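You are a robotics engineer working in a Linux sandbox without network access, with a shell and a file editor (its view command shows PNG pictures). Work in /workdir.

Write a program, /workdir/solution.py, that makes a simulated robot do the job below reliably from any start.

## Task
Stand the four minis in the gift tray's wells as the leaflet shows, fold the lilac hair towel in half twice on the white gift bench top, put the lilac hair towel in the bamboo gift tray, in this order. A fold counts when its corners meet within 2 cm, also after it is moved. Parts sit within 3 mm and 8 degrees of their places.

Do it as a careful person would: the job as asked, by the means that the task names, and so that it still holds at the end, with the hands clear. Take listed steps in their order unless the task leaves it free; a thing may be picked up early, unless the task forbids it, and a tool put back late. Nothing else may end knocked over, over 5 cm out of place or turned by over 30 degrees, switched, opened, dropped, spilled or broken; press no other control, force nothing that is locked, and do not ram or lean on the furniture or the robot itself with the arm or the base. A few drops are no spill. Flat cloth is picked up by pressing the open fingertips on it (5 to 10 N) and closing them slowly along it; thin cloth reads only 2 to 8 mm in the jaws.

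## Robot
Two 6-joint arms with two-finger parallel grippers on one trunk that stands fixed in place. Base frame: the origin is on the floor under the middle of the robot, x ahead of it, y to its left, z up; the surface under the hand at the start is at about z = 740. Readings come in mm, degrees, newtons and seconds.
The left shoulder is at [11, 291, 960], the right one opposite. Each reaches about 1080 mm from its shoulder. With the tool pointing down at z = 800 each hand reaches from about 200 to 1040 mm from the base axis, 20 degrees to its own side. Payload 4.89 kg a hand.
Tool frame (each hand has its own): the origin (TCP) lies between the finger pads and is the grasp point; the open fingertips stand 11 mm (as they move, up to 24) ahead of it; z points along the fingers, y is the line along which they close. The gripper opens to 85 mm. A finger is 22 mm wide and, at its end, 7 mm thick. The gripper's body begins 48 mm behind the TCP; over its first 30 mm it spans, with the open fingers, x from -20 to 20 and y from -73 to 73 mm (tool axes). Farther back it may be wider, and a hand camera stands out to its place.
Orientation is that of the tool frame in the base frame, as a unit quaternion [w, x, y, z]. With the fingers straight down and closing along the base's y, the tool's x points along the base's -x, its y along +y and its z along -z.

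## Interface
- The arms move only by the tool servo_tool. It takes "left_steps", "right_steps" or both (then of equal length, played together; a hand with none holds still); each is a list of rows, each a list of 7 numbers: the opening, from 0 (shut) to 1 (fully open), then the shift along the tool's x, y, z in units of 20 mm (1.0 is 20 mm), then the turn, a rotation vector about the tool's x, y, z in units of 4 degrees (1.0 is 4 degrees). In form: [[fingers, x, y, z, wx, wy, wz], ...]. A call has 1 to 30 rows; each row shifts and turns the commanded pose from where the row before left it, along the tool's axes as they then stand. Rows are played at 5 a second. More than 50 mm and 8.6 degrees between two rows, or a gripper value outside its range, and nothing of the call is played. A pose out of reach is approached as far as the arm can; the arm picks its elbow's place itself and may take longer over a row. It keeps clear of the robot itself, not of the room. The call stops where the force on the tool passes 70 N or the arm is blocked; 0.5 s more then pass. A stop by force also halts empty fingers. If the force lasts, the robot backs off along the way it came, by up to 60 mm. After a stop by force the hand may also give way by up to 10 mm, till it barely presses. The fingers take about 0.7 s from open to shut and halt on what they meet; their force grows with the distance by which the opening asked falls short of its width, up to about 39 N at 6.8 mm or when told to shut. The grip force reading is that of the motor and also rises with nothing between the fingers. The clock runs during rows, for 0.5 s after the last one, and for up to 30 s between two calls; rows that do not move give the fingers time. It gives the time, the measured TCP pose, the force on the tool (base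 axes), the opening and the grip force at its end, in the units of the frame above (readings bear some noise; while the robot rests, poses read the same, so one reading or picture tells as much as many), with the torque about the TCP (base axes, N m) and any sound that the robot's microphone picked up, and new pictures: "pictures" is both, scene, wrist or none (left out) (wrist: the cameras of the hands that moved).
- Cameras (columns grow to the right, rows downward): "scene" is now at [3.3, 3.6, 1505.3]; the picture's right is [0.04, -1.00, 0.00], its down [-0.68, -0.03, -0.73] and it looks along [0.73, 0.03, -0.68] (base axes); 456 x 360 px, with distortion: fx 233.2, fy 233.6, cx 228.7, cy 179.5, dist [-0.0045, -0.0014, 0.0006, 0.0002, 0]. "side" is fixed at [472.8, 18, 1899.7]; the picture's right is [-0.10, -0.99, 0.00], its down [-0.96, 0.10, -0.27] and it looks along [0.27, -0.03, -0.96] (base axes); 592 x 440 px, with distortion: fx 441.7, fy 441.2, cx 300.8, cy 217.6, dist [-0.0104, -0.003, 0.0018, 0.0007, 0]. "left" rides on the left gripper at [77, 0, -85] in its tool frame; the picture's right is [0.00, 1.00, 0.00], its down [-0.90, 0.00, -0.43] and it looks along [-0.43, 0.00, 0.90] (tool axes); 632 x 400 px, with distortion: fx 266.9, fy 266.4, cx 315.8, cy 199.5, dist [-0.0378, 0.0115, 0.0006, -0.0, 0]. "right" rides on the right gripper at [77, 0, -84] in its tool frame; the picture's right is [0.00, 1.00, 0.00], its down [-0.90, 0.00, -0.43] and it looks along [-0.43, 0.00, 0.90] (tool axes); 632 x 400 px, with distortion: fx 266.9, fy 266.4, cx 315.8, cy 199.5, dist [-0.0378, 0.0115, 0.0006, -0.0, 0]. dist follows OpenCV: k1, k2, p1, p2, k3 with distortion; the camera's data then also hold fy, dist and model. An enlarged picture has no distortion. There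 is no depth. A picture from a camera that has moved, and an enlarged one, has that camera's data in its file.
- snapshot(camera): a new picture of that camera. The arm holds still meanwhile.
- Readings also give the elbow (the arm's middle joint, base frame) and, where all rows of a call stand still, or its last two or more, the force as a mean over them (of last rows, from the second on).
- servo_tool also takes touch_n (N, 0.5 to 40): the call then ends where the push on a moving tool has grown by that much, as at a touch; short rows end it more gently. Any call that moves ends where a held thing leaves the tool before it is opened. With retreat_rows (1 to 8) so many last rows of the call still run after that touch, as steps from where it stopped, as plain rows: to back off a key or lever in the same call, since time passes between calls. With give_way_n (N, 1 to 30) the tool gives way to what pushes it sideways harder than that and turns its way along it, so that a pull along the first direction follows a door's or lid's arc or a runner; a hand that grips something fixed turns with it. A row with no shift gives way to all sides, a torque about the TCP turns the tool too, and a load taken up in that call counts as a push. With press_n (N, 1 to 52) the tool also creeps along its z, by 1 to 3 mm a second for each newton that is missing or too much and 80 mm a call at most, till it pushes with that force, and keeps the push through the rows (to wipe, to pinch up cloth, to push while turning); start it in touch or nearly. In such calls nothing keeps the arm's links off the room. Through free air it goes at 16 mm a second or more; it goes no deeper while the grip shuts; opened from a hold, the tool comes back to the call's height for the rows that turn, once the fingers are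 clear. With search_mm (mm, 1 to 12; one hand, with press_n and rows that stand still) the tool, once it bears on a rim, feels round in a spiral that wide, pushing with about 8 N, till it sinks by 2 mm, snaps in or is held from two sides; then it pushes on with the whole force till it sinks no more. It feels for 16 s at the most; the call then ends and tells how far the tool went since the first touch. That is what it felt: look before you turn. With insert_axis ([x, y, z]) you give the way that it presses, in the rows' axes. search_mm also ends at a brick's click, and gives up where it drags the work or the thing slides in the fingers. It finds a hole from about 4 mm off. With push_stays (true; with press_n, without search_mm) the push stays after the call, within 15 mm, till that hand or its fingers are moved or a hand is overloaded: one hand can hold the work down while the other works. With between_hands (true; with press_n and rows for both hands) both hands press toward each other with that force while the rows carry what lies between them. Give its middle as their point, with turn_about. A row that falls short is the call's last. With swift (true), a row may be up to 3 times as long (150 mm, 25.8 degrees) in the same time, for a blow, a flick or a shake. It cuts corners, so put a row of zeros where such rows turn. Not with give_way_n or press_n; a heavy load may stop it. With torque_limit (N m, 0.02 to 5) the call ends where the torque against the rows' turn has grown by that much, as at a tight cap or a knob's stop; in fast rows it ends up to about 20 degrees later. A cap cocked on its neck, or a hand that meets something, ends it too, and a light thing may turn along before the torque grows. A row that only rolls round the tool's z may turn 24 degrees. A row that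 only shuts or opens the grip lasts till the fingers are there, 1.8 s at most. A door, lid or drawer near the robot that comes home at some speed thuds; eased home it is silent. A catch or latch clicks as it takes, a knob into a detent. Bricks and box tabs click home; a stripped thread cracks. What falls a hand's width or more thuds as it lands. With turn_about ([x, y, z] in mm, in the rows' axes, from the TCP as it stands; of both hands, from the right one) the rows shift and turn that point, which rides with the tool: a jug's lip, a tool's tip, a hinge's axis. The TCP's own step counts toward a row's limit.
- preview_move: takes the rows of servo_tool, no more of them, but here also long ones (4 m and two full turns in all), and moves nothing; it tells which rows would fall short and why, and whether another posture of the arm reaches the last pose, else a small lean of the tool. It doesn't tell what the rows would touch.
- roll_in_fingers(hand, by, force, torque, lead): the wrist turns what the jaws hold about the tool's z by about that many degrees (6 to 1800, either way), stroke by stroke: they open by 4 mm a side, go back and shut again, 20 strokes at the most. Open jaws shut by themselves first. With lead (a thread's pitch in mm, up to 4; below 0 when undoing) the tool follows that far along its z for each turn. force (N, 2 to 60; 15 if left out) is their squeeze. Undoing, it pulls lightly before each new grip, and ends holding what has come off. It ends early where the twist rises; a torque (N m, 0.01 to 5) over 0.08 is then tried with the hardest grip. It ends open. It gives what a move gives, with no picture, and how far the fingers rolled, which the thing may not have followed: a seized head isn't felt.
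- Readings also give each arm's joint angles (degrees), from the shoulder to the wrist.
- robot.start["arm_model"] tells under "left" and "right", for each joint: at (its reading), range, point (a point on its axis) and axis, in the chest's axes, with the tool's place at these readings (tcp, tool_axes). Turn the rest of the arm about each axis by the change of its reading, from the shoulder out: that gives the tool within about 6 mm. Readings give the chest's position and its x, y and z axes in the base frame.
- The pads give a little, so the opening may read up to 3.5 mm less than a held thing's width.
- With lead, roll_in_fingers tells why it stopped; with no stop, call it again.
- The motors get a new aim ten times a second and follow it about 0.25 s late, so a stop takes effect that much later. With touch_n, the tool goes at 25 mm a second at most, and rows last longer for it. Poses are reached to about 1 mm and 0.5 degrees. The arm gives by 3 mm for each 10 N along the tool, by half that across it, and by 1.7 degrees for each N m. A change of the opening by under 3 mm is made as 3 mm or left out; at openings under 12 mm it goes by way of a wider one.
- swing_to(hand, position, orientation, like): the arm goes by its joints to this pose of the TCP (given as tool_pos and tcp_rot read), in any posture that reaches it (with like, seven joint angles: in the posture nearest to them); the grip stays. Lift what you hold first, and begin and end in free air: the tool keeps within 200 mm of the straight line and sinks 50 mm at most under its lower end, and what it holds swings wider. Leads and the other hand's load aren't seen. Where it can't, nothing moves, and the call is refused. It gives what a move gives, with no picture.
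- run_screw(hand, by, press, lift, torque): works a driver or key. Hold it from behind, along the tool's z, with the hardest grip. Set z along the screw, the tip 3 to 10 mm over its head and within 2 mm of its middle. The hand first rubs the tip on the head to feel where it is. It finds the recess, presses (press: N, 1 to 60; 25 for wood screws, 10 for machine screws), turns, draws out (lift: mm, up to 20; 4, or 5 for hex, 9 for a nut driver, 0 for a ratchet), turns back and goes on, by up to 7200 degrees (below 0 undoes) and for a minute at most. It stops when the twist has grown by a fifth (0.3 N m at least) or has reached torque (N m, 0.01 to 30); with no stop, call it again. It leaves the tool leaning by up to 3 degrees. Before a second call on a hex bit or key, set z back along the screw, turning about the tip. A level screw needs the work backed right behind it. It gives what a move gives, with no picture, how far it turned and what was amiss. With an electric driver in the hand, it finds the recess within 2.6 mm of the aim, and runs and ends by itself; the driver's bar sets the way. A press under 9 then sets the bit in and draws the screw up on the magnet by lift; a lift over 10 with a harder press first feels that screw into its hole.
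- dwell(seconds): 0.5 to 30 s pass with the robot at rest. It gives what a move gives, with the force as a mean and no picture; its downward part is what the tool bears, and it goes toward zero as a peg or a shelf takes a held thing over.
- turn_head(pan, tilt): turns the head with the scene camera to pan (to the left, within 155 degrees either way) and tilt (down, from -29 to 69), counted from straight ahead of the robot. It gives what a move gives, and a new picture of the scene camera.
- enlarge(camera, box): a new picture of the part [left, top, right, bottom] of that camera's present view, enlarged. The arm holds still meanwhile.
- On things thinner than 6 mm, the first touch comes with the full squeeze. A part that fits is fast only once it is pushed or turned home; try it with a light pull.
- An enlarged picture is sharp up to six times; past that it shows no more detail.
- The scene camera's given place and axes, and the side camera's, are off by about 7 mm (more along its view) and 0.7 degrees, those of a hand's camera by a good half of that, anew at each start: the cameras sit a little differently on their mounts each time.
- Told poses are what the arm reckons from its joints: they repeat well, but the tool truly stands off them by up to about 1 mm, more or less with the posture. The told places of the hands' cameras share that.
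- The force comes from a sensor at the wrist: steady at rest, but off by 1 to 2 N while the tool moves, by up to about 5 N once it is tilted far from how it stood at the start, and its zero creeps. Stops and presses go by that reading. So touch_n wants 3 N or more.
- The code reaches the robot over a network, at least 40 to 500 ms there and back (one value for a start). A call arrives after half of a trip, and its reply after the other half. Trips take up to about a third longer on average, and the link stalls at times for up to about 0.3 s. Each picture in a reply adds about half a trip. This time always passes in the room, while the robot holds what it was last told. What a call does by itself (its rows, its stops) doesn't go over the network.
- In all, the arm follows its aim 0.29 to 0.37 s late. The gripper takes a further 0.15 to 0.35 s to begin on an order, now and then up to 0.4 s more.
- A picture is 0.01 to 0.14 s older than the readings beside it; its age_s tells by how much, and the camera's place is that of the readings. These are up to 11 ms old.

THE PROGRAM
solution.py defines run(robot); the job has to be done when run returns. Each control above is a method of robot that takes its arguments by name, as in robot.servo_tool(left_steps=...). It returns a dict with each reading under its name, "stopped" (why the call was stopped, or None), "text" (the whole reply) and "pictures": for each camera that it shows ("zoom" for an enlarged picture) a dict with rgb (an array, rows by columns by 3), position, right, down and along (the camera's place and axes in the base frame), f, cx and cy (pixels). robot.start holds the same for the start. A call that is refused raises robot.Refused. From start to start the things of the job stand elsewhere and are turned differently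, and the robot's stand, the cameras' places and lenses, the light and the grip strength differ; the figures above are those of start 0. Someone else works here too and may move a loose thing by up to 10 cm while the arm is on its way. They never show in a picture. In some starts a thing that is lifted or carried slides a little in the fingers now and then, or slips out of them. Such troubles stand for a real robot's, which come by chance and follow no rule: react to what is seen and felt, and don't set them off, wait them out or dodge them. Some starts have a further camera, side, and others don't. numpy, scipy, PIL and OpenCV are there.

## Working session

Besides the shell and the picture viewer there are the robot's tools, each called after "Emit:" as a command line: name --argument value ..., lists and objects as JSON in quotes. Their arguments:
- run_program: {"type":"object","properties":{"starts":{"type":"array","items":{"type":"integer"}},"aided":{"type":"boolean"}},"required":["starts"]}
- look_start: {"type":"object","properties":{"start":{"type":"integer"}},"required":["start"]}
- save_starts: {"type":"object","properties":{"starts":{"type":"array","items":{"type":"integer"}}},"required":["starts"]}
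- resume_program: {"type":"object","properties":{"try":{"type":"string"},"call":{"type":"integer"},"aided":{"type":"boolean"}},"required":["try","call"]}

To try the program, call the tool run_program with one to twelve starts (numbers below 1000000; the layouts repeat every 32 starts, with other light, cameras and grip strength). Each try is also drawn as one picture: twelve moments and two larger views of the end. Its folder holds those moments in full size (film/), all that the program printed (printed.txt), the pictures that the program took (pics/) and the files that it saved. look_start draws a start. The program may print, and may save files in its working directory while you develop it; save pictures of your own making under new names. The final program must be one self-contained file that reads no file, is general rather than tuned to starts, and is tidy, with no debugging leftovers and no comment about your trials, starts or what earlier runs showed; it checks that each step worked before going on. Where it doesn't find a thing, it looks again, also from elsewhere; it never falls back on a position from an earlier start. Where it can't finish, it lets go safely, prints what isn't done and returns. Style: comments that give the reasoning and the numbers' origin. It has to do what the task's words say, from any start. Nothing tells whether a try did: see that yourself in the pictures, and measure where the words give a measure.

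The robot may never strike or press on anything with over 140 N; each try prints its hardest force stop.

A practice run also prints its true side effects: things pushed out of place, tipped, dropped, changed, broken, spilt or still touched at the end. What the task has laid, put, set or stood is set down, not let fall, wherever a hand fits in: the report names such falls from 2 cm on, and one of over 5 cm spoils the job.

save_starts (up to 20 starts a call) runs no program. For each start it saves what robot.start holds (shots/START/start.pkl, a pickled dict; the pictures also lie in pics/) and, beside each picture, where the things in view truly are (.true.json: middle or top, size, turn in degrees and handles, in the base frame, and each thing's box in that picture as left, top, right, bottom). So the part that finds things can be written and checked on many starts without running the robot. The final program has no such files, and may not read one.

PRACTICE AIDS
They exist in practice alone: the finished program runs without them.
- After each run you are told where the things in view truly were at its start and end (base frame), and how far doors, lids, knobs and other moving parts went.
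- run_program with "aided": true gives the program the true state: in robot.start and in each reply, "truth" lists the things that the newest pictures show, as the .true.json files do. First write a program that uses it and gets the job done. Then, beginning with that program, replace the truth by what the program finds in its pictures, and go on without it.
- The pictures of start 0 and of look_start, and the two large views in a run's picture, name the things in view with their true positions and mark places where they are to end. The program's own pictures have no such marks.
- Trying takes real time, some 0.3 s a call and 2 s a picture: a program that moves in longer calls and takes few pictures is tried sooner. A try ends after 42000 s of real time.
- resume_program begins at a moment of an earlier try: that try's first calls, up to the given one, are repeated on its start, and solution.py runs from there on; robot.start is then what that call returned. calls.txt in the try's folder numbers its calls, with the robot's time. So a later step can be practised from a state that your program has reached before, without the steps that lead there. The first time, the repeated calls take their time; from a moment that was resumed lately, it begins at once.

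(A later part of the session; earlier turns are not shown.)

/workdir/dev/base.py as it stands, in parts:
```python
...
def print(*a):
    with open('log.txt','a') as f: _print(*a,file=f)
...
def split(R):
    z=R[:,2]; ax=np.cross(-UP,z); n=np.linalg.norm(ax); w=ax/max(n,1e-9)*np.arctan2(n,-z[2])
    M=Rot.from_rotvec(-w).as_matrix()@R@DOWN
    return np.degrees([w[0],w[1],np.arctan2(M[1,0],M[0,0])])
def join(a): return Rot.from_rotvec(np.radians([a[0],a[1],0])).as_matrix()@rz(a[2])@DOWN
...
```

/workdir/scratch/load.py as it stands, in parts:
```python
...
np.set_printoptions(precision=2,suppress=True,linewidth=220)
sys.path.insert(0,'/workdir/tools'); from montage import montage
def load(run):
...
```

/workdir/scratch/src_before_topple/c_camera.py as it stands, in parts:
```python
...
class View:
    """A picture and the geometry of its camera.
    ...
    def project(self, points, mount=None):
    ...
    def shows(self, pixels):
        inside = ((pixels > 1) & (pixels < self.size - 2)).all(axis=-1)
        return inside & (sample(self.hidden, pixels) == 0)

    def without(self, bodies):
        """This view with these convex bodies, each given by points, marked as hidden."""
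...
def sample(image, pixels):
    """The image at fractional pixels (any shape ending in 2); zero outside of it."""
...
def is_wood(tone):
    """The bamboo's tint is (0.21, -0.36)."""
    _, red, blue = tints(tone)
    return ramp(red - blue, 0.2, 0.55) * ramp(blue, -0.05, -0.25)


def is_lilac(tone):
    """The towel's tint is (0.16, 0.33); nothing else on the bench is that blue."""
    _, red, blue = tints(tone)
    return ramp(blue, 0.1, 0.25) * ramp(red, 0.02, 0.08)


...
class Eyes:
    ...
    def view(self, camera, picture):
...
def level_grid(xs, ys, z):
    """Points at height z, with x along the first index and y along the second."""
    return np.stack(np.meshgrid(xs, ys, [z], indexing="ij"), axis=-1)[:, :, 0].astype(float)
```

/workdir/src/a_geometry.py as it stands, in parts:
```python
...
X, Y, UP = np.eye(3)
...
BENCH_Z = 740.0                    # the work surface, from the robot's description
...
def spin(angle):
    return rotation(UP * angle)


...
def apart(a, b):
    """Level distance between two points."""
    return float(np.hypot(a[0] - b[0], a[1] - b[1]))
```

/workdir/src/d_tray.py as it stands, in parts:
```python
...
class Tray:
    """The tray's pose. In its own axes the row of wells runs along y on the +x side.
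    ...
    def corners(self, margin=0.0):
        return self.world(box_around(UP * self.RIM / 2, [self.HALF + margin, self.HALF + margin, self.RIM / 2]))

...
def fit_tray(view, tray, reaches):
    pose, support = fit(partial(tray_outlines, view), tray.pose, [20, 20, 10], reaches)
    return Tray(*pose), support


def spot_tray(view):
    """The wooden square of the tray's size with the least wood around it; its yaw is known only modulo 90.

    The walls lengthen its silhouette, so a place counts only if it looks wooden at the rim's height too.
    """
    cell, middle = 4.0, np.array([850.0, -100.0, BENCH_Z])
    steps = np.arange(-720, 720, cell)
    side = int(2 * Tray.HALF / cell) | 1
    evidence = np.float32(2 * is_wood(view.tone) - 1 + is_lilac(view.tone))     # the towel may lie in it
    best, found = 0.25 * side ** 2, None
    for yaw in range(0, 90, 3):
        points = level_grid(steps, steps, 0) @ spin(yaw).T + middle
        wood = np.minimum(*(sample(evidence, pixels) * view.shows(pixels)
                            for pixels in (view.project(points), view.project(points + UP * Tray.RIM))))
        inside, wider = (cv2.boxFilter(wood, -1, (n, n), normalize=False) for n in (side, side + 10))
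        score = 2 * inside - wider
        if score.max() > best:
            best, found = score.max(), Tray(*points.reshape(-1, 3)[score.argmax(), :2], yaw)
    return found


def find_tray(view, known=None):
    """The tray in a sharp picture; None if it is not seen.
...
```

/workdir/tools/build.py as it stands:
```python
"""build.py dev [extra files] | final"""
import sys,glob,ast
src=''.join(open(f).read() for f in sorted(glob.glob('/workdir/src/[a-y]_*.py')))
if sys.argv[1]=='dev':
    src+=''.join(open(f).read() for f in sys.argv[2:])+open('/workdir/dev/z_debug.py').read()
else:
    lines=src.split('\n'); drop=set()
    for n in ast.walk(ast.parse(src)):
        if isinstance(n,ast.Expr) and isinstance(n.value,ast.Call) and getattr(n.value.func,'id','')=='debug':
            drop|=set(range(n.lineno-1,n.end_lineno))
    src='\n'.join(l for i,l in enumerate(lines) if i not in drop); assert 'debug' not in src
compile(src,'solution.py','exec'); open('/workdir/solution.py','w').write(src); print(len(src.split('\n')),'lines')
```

```bash
cd /workdir && cp solution.py scratch/solution_034.py; tail -62 runs/034_start6411/calls.txt | head -24 | cut -c1-150; ls runs/034_start6411/pics | tail -5; f=$(ls runs/034_start6411/pics/*.json | tail -1); cat $f | head -c 900; echo; diff scratch/src_before_topple/d_tray.py src/d_tray.py; cat scratch/t38.py
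```

```text
240 448.6 s servo_tool
241 451.9 s servo_tool
242 452.0 s snapshot
243 452.3 s enlarge
244 452.6 s snapshot
245 453.7 s enlarge
246 460.1 s servo_tool
247 460.3 s snapshot
248 463.5 s servo_tool
249 467.1 s servo_tool
250 470.8 s servo_tool
251 474.8 s servo_tool
252 475.0 s enlarge
253 477.5 s servo_tool
254 482.7 s servo_tool
255 484.4 s servo_tool
256 487.8 s servo_tool
257 491.4 s servo_tool
258 491.6 s snapshot
259 491.8 s enlarge
260 492.1 s snapshot
261 494.5 s turn_head
262 494.7 s snapshot
263 497.1 s turn_head
331_scene.png
332_scene.json
332_scene.png
333_scene.json
333_scene.png
{"position": [-8.3, 44.8, 1507.8], "right": [0.499, -0.8666, 0.0], "down": [-0.5806, -0.3343, -0.7424], "along": [0.6433, 0.3704, -0.67], "f": 236.3, "cx": 228.7, "cy": 179.5, "fy": 236.7, "dist": [-0.0045, -0.0014, 0.0006, 0.0002, 0], "model": "radial", "age_s": 0.042}
43a44,49
>     def gaps(self, points):
>         """The level distances of these points from the outer wall, and from the block that has the wells."""
>         local = self.local(points)
>         outside = np.abs(local[:, :2]).max(axis=1) - self.HALF
>         return np.maximum(outside, [self.INNER - self.HALF - outside, self.BAY_X + self.BAY_HALF[0] - local[:, 0]])
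> 
48a55
>         heights[self.gaps(points)[0] < 0] = self.RIM
110,111c117,121
<     """The wooden square of the tray's size with the least wood around it; its yaw is known only modulo 90."""
<     cell, middle = 4.0, np.array([850.0, -100.0, BENCH_Z + Tray.RIM / 2])
---
>     """The wooden square of the tray's size with the least wood around it; its yaw is known only modulo 90.
> 
>     The walls lengthen its silhouette, so a place counts only if it looks wooden at the rim's height too.
>     """
>     cell, middle = 4.0, np.array([850.0, -100.0, BENCH_Z])
118,119c128,129
<         pixels = view.project(points)
<         wood = sample(evidence, pixels) * view.shows(pixels)
---
>         wood = np.minimum(*(sample(evidence, pixels) * view.shows(pixels)
>                             for pixels in (view.project(points), view.project(points + UP * Tray.RIM))))
141c151,152
<     square, support = fit_tray(view, rough, (20, 10, 6))
---
>     # A camera that is not calibrated yet may show it several percent too large, so the support is judged loosely.
>     square, support = fit_tray(view, rough, (30, 20, 14))
144c155
<     return fit_tray(view, tray, (3, 2))[0] if support > 0.6 else None
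---
>     return fit_tray(view, tray, (6, 3, 2))[0] if support > 0.6 else None
189c200
<     spread = [30, 30, 10] + [20, 2] + [3, 3, 4, 0.3, 0.3, 0.3] + [5, 5, 9, 0.5, 0.5, 0.5]
---
>     spread = [30, 30, 10] + [20, 2] + [3, 3, 4, 0.3, 0.3, 0.3] + [6, 6, 15, 0.6, 0.6, 0.6]
191c202
<     x, _ = fit(outlines, start, spread, (30, 14, 6, 3, 2))
---
>     x, _ = fit(outlines, start, spread, (40, 25, 14, 6, 3, 2))
exec(open('/workdir/scratch/load.py').read())
import re
from multiprocessing import Pool
def dark(view,h):
    sq=fit_tray(view,spot_tray(view),(30,20,14))[0]; o=[]
    for q in (0,90,180,270):
        tray=Tray(*sq.pose[:2],sq.yaw+q); rims=[view.project(tray.world(tray.well_rims(m)[0])) for m in (-4,5)]
        i,u=(sample(view.tone,r)[...,0]+.05 for r in rims); o.append(np.log(u/i).sum())
    o=sorted(o); return o[-1],o[-1]-o[-2]
for r in ('032_start5293','032_start5329'):
    v=load(r)[2]; h=find_tray(v); print(h.pose,dark(v,h))
def one(d):
    try: M=pickle.load(open(d+'/meta.pkl','rb')); c=np.array([float(x) for x in re.search(r' p7 t\d+\] calibrated \[(.*?)\]',open(d+'/log.txt').read()).group(1).split()])
    except Exception: return []
    F=[f for f in sorted(glob.glob(d+'/pics/*.png')) if not f.split('/')[-1].startswith('000_')][:7]
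    mo={'scene':np.zeros(6),'right':np.zeros(6)}; V=[]
    for m,f in zip(M,F):
        a=Arms.__new__(Arms); a.readings=m['readings']; e=Eyes(a); e.mounts=mo; e.newest[m['camera']]=type('W',(),dict(white=m['white']))
        V.append(e.view(m['camera'],dict(m['picture'],rgb=cv2.imread(f)[...,::-1])))
    h=find_tray(V[1]); t=h
    if t is None or h is None: print('none',d); return []
    dk=dark(V[1],h); b=spot_bench(V[4],t) or spot_bench(V[2],t); T,B=calibrate(V[2:6],[V[1],V[6]],t,b)
    e=lambda t: np.r_[t.pose[:2]-c[:2],wrap(t.yaw-c[2])]
    return [np.r_[e(h),e(t),e(T),B.origin[0]-c[3],B.yaw-c[4],e(find_tray(V[1],T)),min(fit_tray(v,T,(3,))[1] for v in V[1:5]),*dk]]
A=np.array(sum(Pool(2).map(one,[d for d in sorted(glob.glob('/workdir/runs/*')) if int(d[14:17]) in (17,18,21,23,24,25,26,32)]),[]))
print(len(A),' head xyyaw | hand | calibrated | bench | head after | support'); print(A.min(0)); print(A.max(0))
```

View /workdir/runs/034_start6411/film.png

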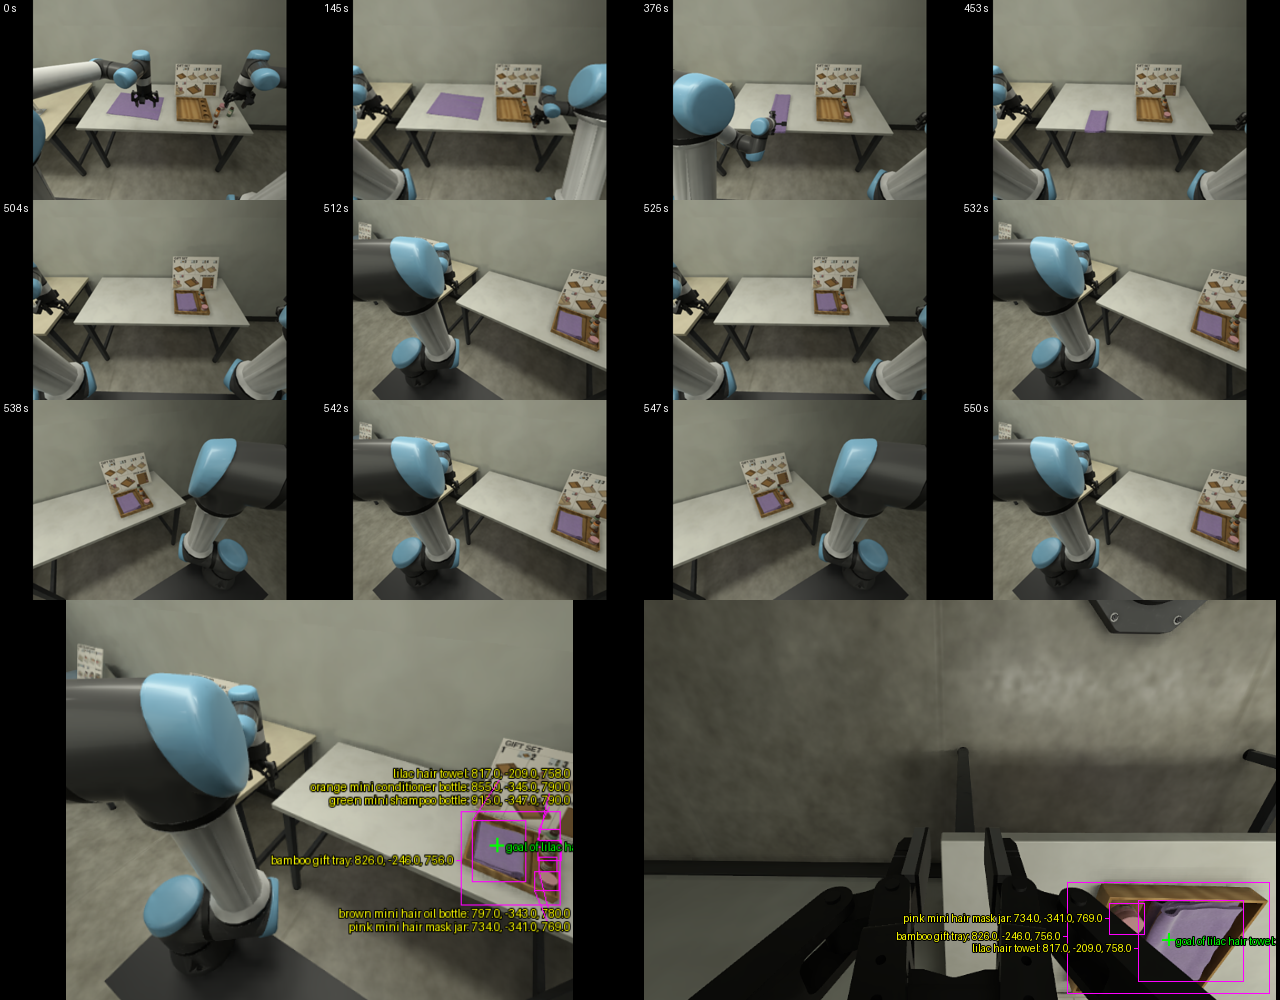

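```bash
cd /workdir && nproc && cat > scratch/t43.py <<'E'
exec(open('/workdir/scratch/load.py').read())
import re,os
from multiprocessing import Pool
def score(view,gain):
    cell, middle = 4.0, np.array([850.0, -100.0, BENCH_Z]); steps = np.arange(-720, 720, cell); side = int(2 * Tray.HALF / cell) | 1
    evidence = np.float32(2 * is_wood(view.tone) - 1 + gain*is_lilac(view.tone)); best=-9e9
    for yaw in range(0, 90, 3):
        points = level_grid(steps, steps, 0) @ spin(yaw).T + middle
        wood = np.minimum(*(sample(evidence, pixels) * view.shows(pixels) for pixels in (view.project(points), view.project(points + UP * Tray.RIM))))
        inside, wider = (cv2.boxFilter(wood, -1, (n, n), normalize=False) for n in (side, side + 10)); s = 2 * inside - wider
        if s.max() > best: best, found = s.max(), Tray(*points.reshape(-1, 3)[s.argmax(), :2], yaw)
    return best/side**2,found
def one(d):
    r=d.split('/')[-1]; V=load(r)
    c=np.array([float(x) for x in re.findall(r'\] tray \[([^\]]*)\] (?:True|False)',open(d+'/log.txt').read())[-1].split()]); T=Tray(*c)
    o=r
    for v in (V[1],V[-2],V[-1]):
        for g in (1,1.4):
            s,f=score(v,g); o+='  %.2f (%2.0f)'%(s,apart(f.centre,T.centre))
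        o+=' |'
    v=V[1]; w=copy(v); w.tone=v.tone.copy(); w.tone[v.without([T.corners(25)]).hidden>0]=1
    return o+' none: %.2f %.2f'%(score(w,1)[0],score(w,1.4)[0])
for o in Pool(2).map(one,sorted(glob.glob('/workdir/runs/026_*'))): print(o)
E
python3 scratch/t43.py
```

```text
2
026_start2064  1.21 ( 4)  1.21 ( 4) |  0.14 ( 1)  0.34 ( 1) |  0.25 ( 1)  0.44 ( 1) | none: 0.18 0.53
026_start3212  1.19 ( 4)  1.19 ( 4) |  0.41 ( 2)  0.61 ( 2) |  0.16 ( 2)  0.36 ( 2) | none: 0.19 0.53
026_start4000  1.19 ( 2)  1.19 ( 2) |  0.18 ( 2)  0.36 ( 2) |  0.35 ( 4)  0.55 ( 4) | none: 0.19 0.54
026_start4035  1.18 ( 7)  1.18 ( 7) |  0.13 ( 7)  0.31 ( 7) |  0.32 ( 7)  0.54 ( 7) | none: 0.17 0.52
026_start4069  1.18 ( 4)  1.18 ( 4) |  0.14 ( 4)  0.32 ( 4) |  0.34 ( 1)  0.56 ( 1) | none: 0.18 0.53
026_start4104  1.18 ( 6)  1.18 ( 6) |  0.18 ( 1)  0.37 ( 1) |  0.36 ( 1)  0.58 ( 1) | none: 0.17 0.51
026_start4138  1.18 ( 2)  1.18 ( 2) |  0.23 ( 2)  0.41 ( 2) |  0.39 ( 2)  0.60 ( 2) | none: 0.19 0.54
026_start4173  1.18 ( 4)  1.18 ( 4) |  0.21 ( 3)  0.39 ( 3) |  0.39 ( 1)  0.59 ( 1) | none: 0.17 0.51
026_start4194  1.18 ( 1)  1.18 ( 1) |  0.15 ( 1)  0.32 ( 1) |  0.29 ( 1)  0.49 ( 1) | none: 0.18 0.52
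026_start4230  1.17 ( 4)  1.17 ( 4) |  0.14 ( 4)  0.31 ( 4) |  0.36 ( 2)  0.57 ( 2) | none: 0.17 0.52
```

```bash
cd /workdir && cat > scratch/t44.py <<'E'
exec(open('/workdir/scratch/load.py').read())
import re,os
from multiprocessing import Pool
def score(view,T):
    cell, middle = 4.0, np.array([850.0, -100.0, BENCH_Z]); steps = np.arange(-720, 720, cell); side = int(2 * Tray.HALF / cell) | 1
    evidence = np.float32(is_wood(view.tone) + is_lilac(view.tone)/2); best=other=-9e9
    for yaw in range(0, 90, 3):
        points = level_grid(steps, steps, 0) @ spin(yaw).T + middle
        wood = np.minimum(*(sample(evidence, view.project(points + UP * z)) for z in (0,Tray.RIM)))
        inside, wider = (cv2.boxFilter(wood, -1, (n, n), normalize=False) for n in (side, side + 10)); s = 2 * inside - wider
        far=np.linalg.norm(points-T.centre,axis=-1)>250
        best=max(best,s[~far].max()); other=max(other,s[far].max())
    return best/side**2,other/side**2
def one(d):
    r=d.split('/')[-1]; V=load(r)
    c=np.array([float(x) for x in re.findall(r'\] tray \[([^\]]*)\] (?:True|False)',open(d+'/log.txt').read())[-1].split()]); T=Tray(*c)
    S=[v for v in V[1:] if v.camera=='scene']
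    return r+' '.join('  %.2f/%.2f'%score(v,T) for v in (S[0],S[11],S[12],S[-5],S[-2],S[-1]))
def two(a):
    s,c=a; T=Tray(*c); F=sorted(glob.glob(f'/workdir/runs/034_start{s}/pics/*_scene.png'))[-6::2]; o=str(s)
    for f in F:
        v=View(dict(json.load(open(f[:-3]+'json')),rgb=cv2.imread(f)[...,::-1]),np.zeros(6)); o+='  %.2f/%.2f'%score(v,T)
    return o
P=Pool(2)
for o in P.map(one,sorted(glob.glob('/workdir/runs/026_*'))): print(o)
for o in P.map(two,[(6411,(826,-246,-92)),(6415,(794,-171,-90)),(6418,(763,-226,-86)),(6403,(816,-277,-86))]): print(o)
E
python3 scratch/t44.py
```

```text
026_start2064  0.94/0.43   0.89/0.43   0.92/0.28   0.55/0.05   0.45/0.23   0.54/0.27
026_start3212  0.94/0.43   0.81/0.43   0.16/0.44   0.55/0.27   0.45/0.24   0.55/0.27
026_start4000  0.93/0.44   0.80/0.44   0.20/0.44   0.83/0.28   0.43/0.25   0.51/0.27
026_start4035  0.93/0.43   0.86/0.43   0.89/0.27   0.83/0.27   0.40/0.26   0.50/0.27
026_start4069  0.93/0.43   0.80/0.43   0.25/0.44   0.84/0.20   0.41/0.23   0.51/0.27
026_start4104  0.93/0.42   0.81/0.43   0.17/0.43   0.84/0.30   0.43/0.27   0.52/0.31
026_start4138  0.93/0.43   0.81/0.43   0.26/0.44   0.55/0.04   0.45/0.27   0.53/0.29
026_start4173  0.93/0.42   0.87/0.42   0.90/0.26   0.84/0.20   0.45/0.22   0.53/0.25
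026_start4194  0.93/0.43   0.83/0.43   0.85/0.34   0.78/0.29   0.41/0.30   0.49/0.32
026_start4230  0.93/0.43   0.79/0.43   0.14/0.44   0.83/0.29   0.41/0.24   0.52/0.28
6411  0.44/0.27  0.45/0.28  0.46/0.15
6415  0.44/0.24  0.45/0.24  0.45/0.25
6418  0.41/0.26  0.42/0.25  0.43/0.26
6403  0.42/0.27  0.43/0.28  0.44/0.24
```

```bash
cd /workdir && python3 - <<'E'
import sys; sys.path.insert(0,'/workdir/tools'); from sub import sub
sub('d_tray.py','''    evidence = np.float32(2 * is_wood(view.tone) - 1 + is_lilac(view.tone))     # the towel may lie in it
    best, found = 0.25 * side ** 2, None
''','''    # The towel may lie in it, so lilac counts in part. Per cell, the tray then scores over 0.75 while
    # the towel on the bench scores under 0.6, and about 0.5 once it is packed.
    evidence = np.float32(is_wood(view.tone) + 0.65 * is_lilac(view.tone))
    best, found = 0.3 * side ** 2, None
''')
sub('d_tray.py','''        wood = np.minimum(*(sample(evidence, pixels) * view.shows(pixels)
                            for pixels in (view.project(points), view.project(points + UP * Tray.RIM))))
''','''        wood = np.minimum(*(sample(evidence, view.project(points + UP * z)) for z in (0, Tray.RIM)))
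''')
E
cat > scratch/t45.py <<'E'
exec(open('/workdir/scratch/load.py').read())
import re,os
from multiprocessing import Pool
def one(d):
    r=d.split('/')[-1]
    try:
        V=load(r); c=np.array([float(x) for x in re.findall(r'\] tray \[([^\]]*)\] (?:True|False)',open(d+'/log.txt').read())[-1].split()]); T=Tray(*c)
    except Exception as e: return r+' -'
    if 'Done' not in open(d+'/printed.txt').read(): return r+' not done'
    S=[v for v in V[1:] if v.camera=='scene']; o=r
    f=spot_tray(S[-2]); o+=' spot %s'%(f and round(apart(f.centre,T.centre)))
    for v in (S[-5],S[-1]):
        f=spot_tray(v); t=find_tray(v,T)
        o+=' | spot %s support %.2f found %s'%(f and round(apart(f.centre,T.centre)),fit_tray(v,f,(30,20,14))[1] if f else 0,t and np.round(t.pose-T.pose,1))
    return o
for o in Pool(2).map(one,sorted(glob.glob('/workdir/runs/02[456]_*'))): print(o)
E
python3 scratch/t45.py; python3 scratch/t38.py
```

```text
024_start1312 spot 2 | spot 3 support 0.96 found [ 0.1 -0.   0. ] | spot 3 support 0.98 found [0.  0.  0.1]
024_start1345 spot 3 | spot 2 support 0.98 found [-0.1  0.2  0.1] | spot 2 support 0.98 found [-0.2  0.2  0.1]
024_start137 spot 1 | spot 3 support 0.94 found [ 0.  0. -0.] | spot 3 support 0.92 found [0.2 0.2 0.1]
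024_start1379 spot 4 | spot 2 support 0.91 found [-0.   0.1 -0. ] | spot 2 support 0.90 found [-0.3  0.9  0.3]
024_start1412 spot 2 | spot 2 support 0.95 found [-0.  -0.1 -0.1] | spot 2 support 0.96 found [0.3 0.2 0.1]
024_start1445 spot 2 | spot 2 support 0.91 found [ 0. -0. -0.] | spot 2 support 0.91 found [ 0.2  0.  -0.1]
024_start1478 spot 3 | spot 2 support 0.96 found [ 0. -0.  0.] | spot 2 support 0.98 found [ 0.  -0.2  0. ]
024_start1512 spot 3 | spot 2 support 0.95 found [-0.1 -0.   0. ] | spot 2 support 0.94 found [0.5 0.1 0. ]
024_start1578 spot 3 | spot 2 support 0.96 found [ 0.  0. -0.] | spot 2 support 0.97 found [ 0.2  0.1 -0. ]
024_start1611 spot 4 | spot 1 support 0.93 found [ 0.1 -0.  -0.1] | spot 1 support 0.95 found [0.4 0.2 0.1]
024_start205 spot 5 | spot 1 support 0.97 found [-0.6 -0.1 -0. ] | spot 1 support 0.97 found [ 0.1  0.3 -0. ]
024_start80 not done
025_start2064 -
025_start2081 spot 3 | spot 3 support 0.96 found [-0.2 -0.1 -0.1] | spot 2 support 0.98 found [ 0.   0.2 -0. ]
025_start2114 spot 3 | spot 3 support 0.96 found [ 0. -0. -0.] | spot 3 support 0.97 found [ 0.   0.1 -0. ]
025_start2151 spot 4 | spot 2 support 0.95 found [-0. -0.  0.] | spot 2 support 0.96 found [0.2 0.1 0. ]
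025_start2222 spot 2 | spot 2 support 0.96 found [ 0.  0. -0.] | spot 2 support 0.96 found [-0.1  0.1 -0. ]
025_start2255 spot 3 | spot 2 support 0.95 found [0. 0. 0.] | spot 2 support 0.97 found [0.3 0.4 0.1]
025_start2289 spot 3 | spot 3 support 0.96 found [ 0.  -0.3 -0. ] | spot 3 support 0.97 found [0.4 0.  0.1]
025_start2322 spot 3 | spot 3 support 0.94 found [ 0.1 -5.6 -0. ] | spot 3 support 0.92 found [ 0.2  0.2 -0. ]
025_start2355 spot 1 | spot 1 support 0.95 found [ 0.1 -0.   0. ] | spot 1 support 0.95 found [ 0.2 -0.2  0.1]
025_start3212 not done
026_start2064 spot 1 | spot 1 support 0.97 found [-0.3 -0.   0. ] | spot 1 support 0.96 found [ 0.2 -0.1 -0. ]
026_start3212 spot 2 | spot 2 support 0.98 found [0.3 0.1 0. ] | spot 2 support 0.98 found [0.3 0.1 0. ]
026_start4000 spot 2 | spot 1 support 0.95 found [0. 0. 0.] | spot 4 support 0.96 found [-0.1  0.3  0.1]
026_start4035 spot 7 | spot 7 support 0.92 found [-0.   0.1 -0. ] | spot 7 support 0.89 found [-0.9  6.4  0.2]
026_start4069 spot 4 | spot 1 support 0.95 found [-0.  0.  0.] | spot 1 support 0.93 found [ 0.4 -0.1  0. ]
026_start4104 spot 1 | spot 1 support 0.95 found [ 0. -0.  0.] | spot 1 support 0.93 found [0.2 0.  0. ]
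026_start4138 spot 2 | spot 2 support 0.95 found [-0.2 -0.3  0. ] | spot 2 support 0.98 found [0.1 0.  0.1]
026_start4173 spot 3 | spot 1 support 0.97 found [-0. -0.  0.] | spot 1 support 0.98 found [-0.2  0.1 -0. ]
026_start4194 spot 1 | spot 1 support 0.97 found [ 0. -0. -0.] | spot 1 support 0.97 found [ 0.4  0.  -0. ]
026_start4230 spot 4 | spot 2 support 0.96 found [-0.1 -0.   0.1] | spot 2 support 0.97 found [-0.3  0.2  0. ]
[ 751.86 -107.48  -95.03] (np.float32(76.02488), np.float32(71.79011))
[ 816.9  -125.98  -94.48] (np.float32(64.089355), np.float32(60.8292))
60  head xyyaw | hand | calibrated | bench | head after | support
[-25.92 -20.42  -1.01 -25.92 -20.42  -1.01  -0.16  -0.1   -0.09  -0.05  -0.09   0.26  -0.13  -0.16   0.85  71.1   68.8 ]
[ 34.86  15.33   1.06  34.86  15.33   1.06   0.04   0.05   0.06   0.15   0.04   0.74   0.15   0.11   1.   110.12 105.62]
```

```bash
cd /workdir && python3 - <<'E'
import sys; sys.path.insert(0,'/workdir/tools'); from sub import sub
sub('d_tray.py','''    # The towel may lie in it, so lilac counts in part. Per cell, the tray then scores over 0.75 while
    # the towel on the bench scores under 0.6, and about 0.5 once it is packed.
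''','''    # The towel may lie in it, so lilac counts in part. The scores per cell are then 0.5 for the packed
    # tray, 0.8 or more for the tray without the towel, and under 0.6 for the towel beside it.
''')
E
python3 tools/build.py final && python3 tools/lint.py; md5sum solution.py
```

```text
1809 lines
long lines []
unused ['_', '__init__', 'run']
a32f73455677348b2c8f1858902028ac  solution.py
```

Emit:
run_program --starts '[7040,7073,7106,7140,7173,7208,7242,7276]'

```text
start 7040: the program ran to its end; ended at 533 s after 267 calls; force stops 0; side effects: none; picture: runs/035_start7040/film.png
truly, at the start (base frame, mm): bamboo gift tray middle [812.0, -181.0, 756.0], turned -92.0 degrees; green mini shampoo bottle middle [849.0, -475.0, 784.0], turned -121.0 degrees; orange mini conditioner bottle middle [667.0, -407.0, 784.0], turned -168.0 degrees; brown mini hair oil bottle middle [861.0, -395.0, 774.0], turned 31.0 degrees; pink mini hair mask jar middle [740.0, -463.0, 763.0], turned -19.0 degrees; lilac hair towel middle [841.0, 268.0, 743.0], its own corners [[627.0, 117.0, 743.0], [899.0, 12.0, 743.0], [1058.0, 420.0, 743.0], [779.0, 526.0, 745.0]], 99% lying open; white gift bench top top [910.0, 50.0, 740.0], turned -90.0 degrees; bamboo gift tray top [813.0, -149.0, 746.0], turned -92.0 degrees
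truly, at the end (base frame, mm): bamboo gift tray middle [811.0, -180.0, 756.0], turned -92.0 degrees; green mini shampoo bottle middle [901.0, -281.0, 790.0], turned -92.0 degrees; orange mini conditioner bottle middle [841.0, -278.0, 790.0], turned -92.0 degrees; brown mini hair oil bottle middle [782.0, -277.0, 780.0], turned -89.0 degrees; pink mini hair mask jar middle [721.0, -275.0, 769.0], turned -92.0 degrees; lilac hair towel middle [805.0, -143.0, 758.0], its own corners [[698.0, -73.0, 761.0], [707.0, -73.0, 769.0], [704.0, -68.0, 749.0], [697.0, -68.0, 755.0]], 26% lying open; white gift bench top top [910.0, 50.0, 740.0], turned -90.0 degrees; bamboo gift tray top [812.0, -148.0, 746.0], turned -92.0 degrees
Done.

start 7073: the program ran to its end; ended at 482 s after 251 calls; force stops 0; side effects: none; picture: runs/035_start7073/film.png
truly, at the start (base frame, mm): bamboo gift tray middle [819.0, -138.0, 756.0], turned -100.0 degrees; green mini shampoo bottle middle [895.0, -450.0, 784.0], turned -22.0 degrees; orange mini conditioner bottle middle [778.0, -382.0, 784.0], turned -43.0 degrees; brown mini hair oil bottle middle [698.0, -345.0, 774.0], turned -51.0 degrees; pink mini hair mask jar middle [945.0, -358.0, 763.0], turned -112.0 degrees; lilac hair towel middle [838.0, 326.0, 743.0], its own corners [[659.0, 135.0, 743.0], [947.0, 87.0, 743.0], [1020.0, 519.0, 743.0], [726.0, 566.0, 745.0]], 99% lying open; white gift bench top top [910.0, 100.0, 740.0], turned -90.0 degrees; bamboo gift tray top [825.0, -107.0, 746.0], turned -100.0 degrees
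truly, at the end (base frame, mm): bamboo gift tray middle [819.0, -138.0, 756.0], turned -100.0 degrees; green mini shampoo bottle middle [893.0, -250.0, 790.0], turned -100.0 degrees; orange mini conditioner bottle middle [834.0, -240.0, 790.0], turned -101.0 degrees; brown mini hair oil bottle middle [777.0, -229.0, 780.0], turned -98.0 degrees; pink mini hair mask jar middle [716.0, -219.0, 769.0], turned -100.0 degrees; lilac hair towel middle [814.0, -100.0, 758.0], its own corners [[721.0, -11.0, 760.0], [725.0, -10.0, 767.0], [728.0, -15.0, 749.0], [718.0, -17.0, 755.0]], 26% lying open; white gift bench top top [910.0, 100.0, 740.0], turned -90.0 degrees; bamboo gift tray top [825.0, -107.0, 746.0], turned -100.0 degrees
Done.

start 7106: the program ran to its end; ended at 640 s after 320 calls; force stops 0; side effects: none; picture: runs/035_start7106/film.png
truly, at the start (base frame, mm): bamboo gift tray middle [880.0, -323.0, 756.0], turned -179.0 degrees; green mini shampoo bottle middle [825.0, -618.0, 784.0], turned 72.0 degrees; orange mini conditioner bottle middle [754.0, -571.0, 784.0], turned -126.0 degrees; brown mini hair oil bottle middle [934.0, -571.0, 774.0], turned 179.0 degrees; pink mini hair mask jar middle [860.0, -541.0, 763.0], turned 100.0 degrees; lilac hair towel middle [880.0, 70.0, 743.0], its own corners [[698.0, -118.0, 743.0], [985.0, -171.0, 743.0], [1065.0, 260.0, 743.0], [771.0, 312.0, 745.0]], 99% lying open; white gift bench top top [960.0, -100.0, 740.0], turned -90.0 degrees; bamboo gift tray top [912.0, -322.0, 746.0], turned -179.0 degrees
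truly, at the end (base frame, mm): bamboo gift tray middle [880.0, -323.0, 756.0], turned -179.0 degrees; green mini shampoo bottle middle [784.0, -417.0, 790.0], turned 178.0 degrees; orange mini conditioner bottle middle [782.0, -356.0, 790.0], turned 179.0 degrees; brown mini hair oil bottle middle [782.0, -297.0, 780.0], turned 178.0 degrees; pink mini hair mask jar middle [780.0, -235.0, 769.0], turned -177.0 degrees; lilac hair towel middle [919.0, -318.0, 758.0], its own corners [[983.0, -207.0, 760.0], [982.0, -215.0, 768.0], [983.0, -210.0, 749.0], [979.0, -204.0, 756.0]], 26% lying open; white gift bench top top [960.0, -100.0, 740.0], turned -90.0 degrees; bamboo gift tray top [912.0, -322.0, 746.0], turned -179.0 degrees
Trouble: the green shampoo has slid in the fingers.
Trouble: the orange conditioner has slid in the fingers.
Trouble: stopped in row 13 (right hand): the held thing left the tool; the commanded pose is now the measured one.
Trouble: stopped in row 5 (right hand): the held thing left the tool; the commanded pose is now the measured one.
Done.

start 7140: the program ran to its end; ended at 560 s after 295 calls; force stops 0; side effects: none; picture: runs/035_start7140/film.png
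truly, at the start (base frame, mm): bamboo gift tray middle [802.0, -176.0, 756.0], turned -89.0 degrees; green mini shampoo bottle middle [720.0, -433.0, 784.0], turned 107.0 degrees; orange mini conditioner bottle middle [625.0, -440.0, 784.0], turned 168.0 degrees; brown mini hair oil bottle middle [633.0, -258.0, 774.0], turned 172.0 degrees; pink mini hair mask jar middle [884.0, -467.0, 763.0], turned 173.0 degrees; lilac hair towel middle [859.0, 282.0, 743.0], its own corners [[689.0, 82.0, 743.0], [979.0, 48.0, 743.0], [1032.0, 483.0, 743.0], [735.0, 516.0, 745.0]], 99% lying open; white gift bench top top [910.0, 100.0, 740.0], turned -90.0 degrees; bamboo gift tray top [801.0, -144.0, 746.0], turned -89.0 degrees
truly, at the end (base frame, mm): bamboo gift tray middle [802.0, -176.0, 756.0], turned -89.0 degrees; green mini shampoo bottle middle [897.0, -271.0, 790.0], turned -88.0 degrees; orange mini conditioner bottle middle [837.0, -272.0, 790.0], turned -90.0 degrees; brown mini hair oil bottle middle [778.0, -274.0, 780.0], turned -90.0 degrees; pink mini hair mask jar middle [716.0, -276.0, 769.0], turned -91.0 degrees; lilac hair towel middle [799.0, -140.0, 759.0], its own corners [[689.0, -79.0, 760.0], [695.0, -76.0, 768.0], [691.0, -77.0, 749.0], [685.0, -84.0, 756.0]], 26% lying open; white gift bench top top [910.0, 100.0, 740.0], turned -90.0 degrees; bamboo gift tray top [801.0, -144.0, 746.0], turned -89.0 degrees
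Trouble: stopped in row 19 (right hand): the held thing left the tool; the commanded pose is now the measured one.
Trouble: the brown hair oil has slid in the fingers.
Done.

start 7173: the program ran to its end; ended at 547 s after 265 calls; force stops 0; side effects: none; picture: runs/035_start7173/film.png
truly, at the start (base frame, mm): bamboo gift tray middle [779.0, -293.0, 756.0], turned -90.0 degrees; green mini shampoo bottle middle [864.0, -547.0, 784.0], turned -151.0 degrees; orange mini conditioner bottle middle [713.0, -571.0, 784.0], turned 143.0 degrees; brown mini hair oil bottle middle [818.0, -492.0, 774.0], turned 11.0 degrees; pink mini hair mask jar middle [946.0, -507.0, 763.0], turned 19.0 degrees; lilac hair towel middle [845.0, 141.0, 743.0], its own corners [[656.0, -40.0, 743.0], [941.0, -104.0, 743.0], [1038.0, 324.0, 743.0], [746.0, 387.0, 745.0]], 99% lying open; white gift bench top top [910.0, -50.0, 740.0], turned -90.0 degrees; bamboo gift tray top [780.0, -261.0, 746.0], turned -90.0 degrees
truly, at the end (base frame, mm): bamboo gift tray middle [779.0, -293.0, 756.0], turned -90.0 degrees; green mini shampoo bottle middle [871.0, -392.0, 790.0], turned -90.0 degrees; orange mini conditioner bottle middle [810.0, -391.0, 790.0], turned -90.0 degrees; brown mini hair oil bottle middle [752.0, -390.0, 780.0], turned -89.0 degrees; pink mini hair mask jar middle [690.0, -391.0, 769.0], turned -91.0 degrees; lilac hair towel middle [770.0, -254.0, 758.0], its own corners [[666.0, -184.0, 761.0], [671.0, -184.0, 768.0], [667.0, -183.0, 749.0], [661.0, -184.0, 756.0]], 26% lying open; white gift bench top top [910.0, -50.0, 740.0], turned -90.0 degrees; bamboo gift tray top [780.0, -261.0, 746.0], turned -90.0 degrees
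Done.

start 7208: the program ran to its end; ended at 530 s after 253 calls; force stops 0; side effects: none; picture: runs/035_start7208/film.png
truly, at the start (base frame, mm): bamboo gift tray middle [812.0, -158.0, 756.0], turned -83.0 degrees; green mini shampoo bottle middle [787.0, -391.0, 784.0], turned 103.0 degrees; orange mini conditioner bottle middle [743.0, -458.0, 784.0], turned -4.0 degrees; brown mini hair oil bottle middle [862.0, -383.0, 774.0], turned 61.0 degrees; pink mini hair mask jar middle [962.0, -419.0, 763.0], turned 136.0 degrees; lilac hair towel middle [842.0, 325.0, 743.0], its own corners [[705.0, 102.0, 743.0], [997.0, 112.0, 743.0], [982.0, 550.0, 743.0], [684.0, 537.0, 745.0]], 100% lying open; white gift bench top top [910.0, 100.0, 740.0], turned -90.0 degrees; bamboo gift tray top [808.0, -127.0, 746.0], turned -83.0 degrees
truly, at the end (base frame, mm): bamboo gift tray middle [810.0, -159.0, 756.0], turned -83.0 degrees; green mini shampoo bottle middle [914.0, -246.0, 790.0], turned -82.0 degrees; orange mini conditioner bottle middle [853.0, -252.0, 790.0], turned -84.0 degrees; brown mini hair oil bottle middle [796.0, -258.0, 780.0], turned -84.0 degrees; pink mini hair mask jar middle [734.0, -267.0, 769.0], turned -82.0 degrees; lilac hair towel middle [797.0, -123.0, 758.0], its own corners [[680.0, -71.0, 761.0], [687.0, -68.0, 768.0], [688.0, -67.0, 749.0], [681.0, -69.0, 755.0]], 26% lying open; white gift bench top top [910.0, 100.0, 740.0], turned -90.0 degrees; bamboo gift tray top [807.0, -127.0, 746.0], turned -83.0 degrees
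Done.

start 7242: the program ran to its end; ended at 486 s after 248 calls; force stops 0; side effects: none; picture: runs/035_start7242/film.png
truly, at the start (base frame, mm): bamboo gift tray middle [815.0, -135.0, 756.0], turned -90.0 degrees; green mini shampoo bottle middle [685.0, -410.0, 784.0], turned 115.0 degrees; orange mini conditioner bottle middle [626.0, -191.0, 784.0], turned 29.0 degrees; brown mini hair oil bottle middle [814.0, -320.0, 774.0], turned -54.0 degrees; pink mini hair mask jar middle [793.0, -389.0, 763.0], turned 145.0 degrees; lilac hair towel middle [849.0, 292.0, 743.0], its own corners [[648.0, 124.0, 743.0], [928.0, 41.0, 743.0], [1053.0, 461.0, 743.0], [766.0, 544.0, 745.0]], 99% lying open; white gift bench top top [910.0, 100.0, 740.0], turned -90.0 degrees; bamboo gift tray top [815.0, -104.0, 746.0], turned -90.0 degrees
truly, at the end (base frame, mm): bamboo gift tray middle [817.0, -135.0, 756.0], turned -91.0 degrees; green mini shampoo bottle middle [909.0, -233.0, 790.0], turned -91.0 degrees; orange mini conditioner bottle middle [849.0, -232.0, 790.0], turned -89.0 degrees; brown mini hair oil bottle middle [790.0, -232.0, 780.0], turned -87.0 degrees; pink mini hair mask jar middle [728.0, -232.0, 769.0], turned -90.0 degrees; lilac hair towel middle [808.0, -98.0, 758.0], its own corners [[698.0, -31.0, 761.0], [706.0, -30.0, 769.0], [706.0, -26.0, 749.0], [699.0, -28.0, 755.0]], 26% lying open; white gift bench top top [910.0, 100.0, 740.0], turned -90.0 degrees; bamboo gift tray top [818.0, -103.0, 746.0], turned -91.0 degrees
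Done.

start 7276: the program ran to its end; ended at 555 s after 272 calls; force stops 0; side effects: none; picture: runs/035_start7276/film.png
truly, at the start (base frame, mm): bamboo gift tray middle [791.0, -143.0, 756.0], turned -101.0 degrees; green mini shampoo bottle middle [845.0, -380.0, 784.0], turned -161.0 degrees; orange mini conditioner bottle middle [686.0, -399.0, 784.0], turned -29.0 degrees; brown mini hair oil bottle middle [978.0, -436.0, 774.0], turned -35.0 degrees; pink mini hair mask jar middle [765.0, -415.0, 763.0], turned -54.0 degrees; lilac hair towel middle [848.0, 332.0, 743.0], its own corners [[638.0, 175.0, 743.0], [913.0, 77.0, 743.0], [1061.0, 490.0, 743.0], [779.0, 588.0, 745.0]], 99% lying open; white gift bench top top [910.0, 100.0, 740.0], turned -90.0 degrees; bamboo gift tray top [797.0, -112.0, 746.0], turned -101.0 degrees
truly, at the end (base frame, mm): bamboo gift tray middle [791.0, -143.0, 756.0], turned -101.0 degrees; green mini shampoo bottle middle [862.0, -257.0, 790.0], turned -101.0 degrees; orange mini conditioner bottle middle [803.0, -245.0, 790.0], turned -101.0 degrees; brown mini hair oil bottle middle [747.0, -234.0, 780.0], turned -98.0 degrees; pink mini hair mask jar middle [685.0, -222.0, 769.0], turned -102.0 degrees; lilac hair towel middle [791.0, -105.0, 758.0], its own corners [[698.0, -19.0, 761.0], [708.0, -19.0, 769.0], [701.0, -18.0, 749.0], [698.0, -16.0, 756.0]], 26% lying open; white gift bench top top [910.0, 100.0, 740.0], turned -90.0 degrees; bamboo gift tray top [797.0, -112.0, 746.0], turned -101.0 degrees
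Done.
```

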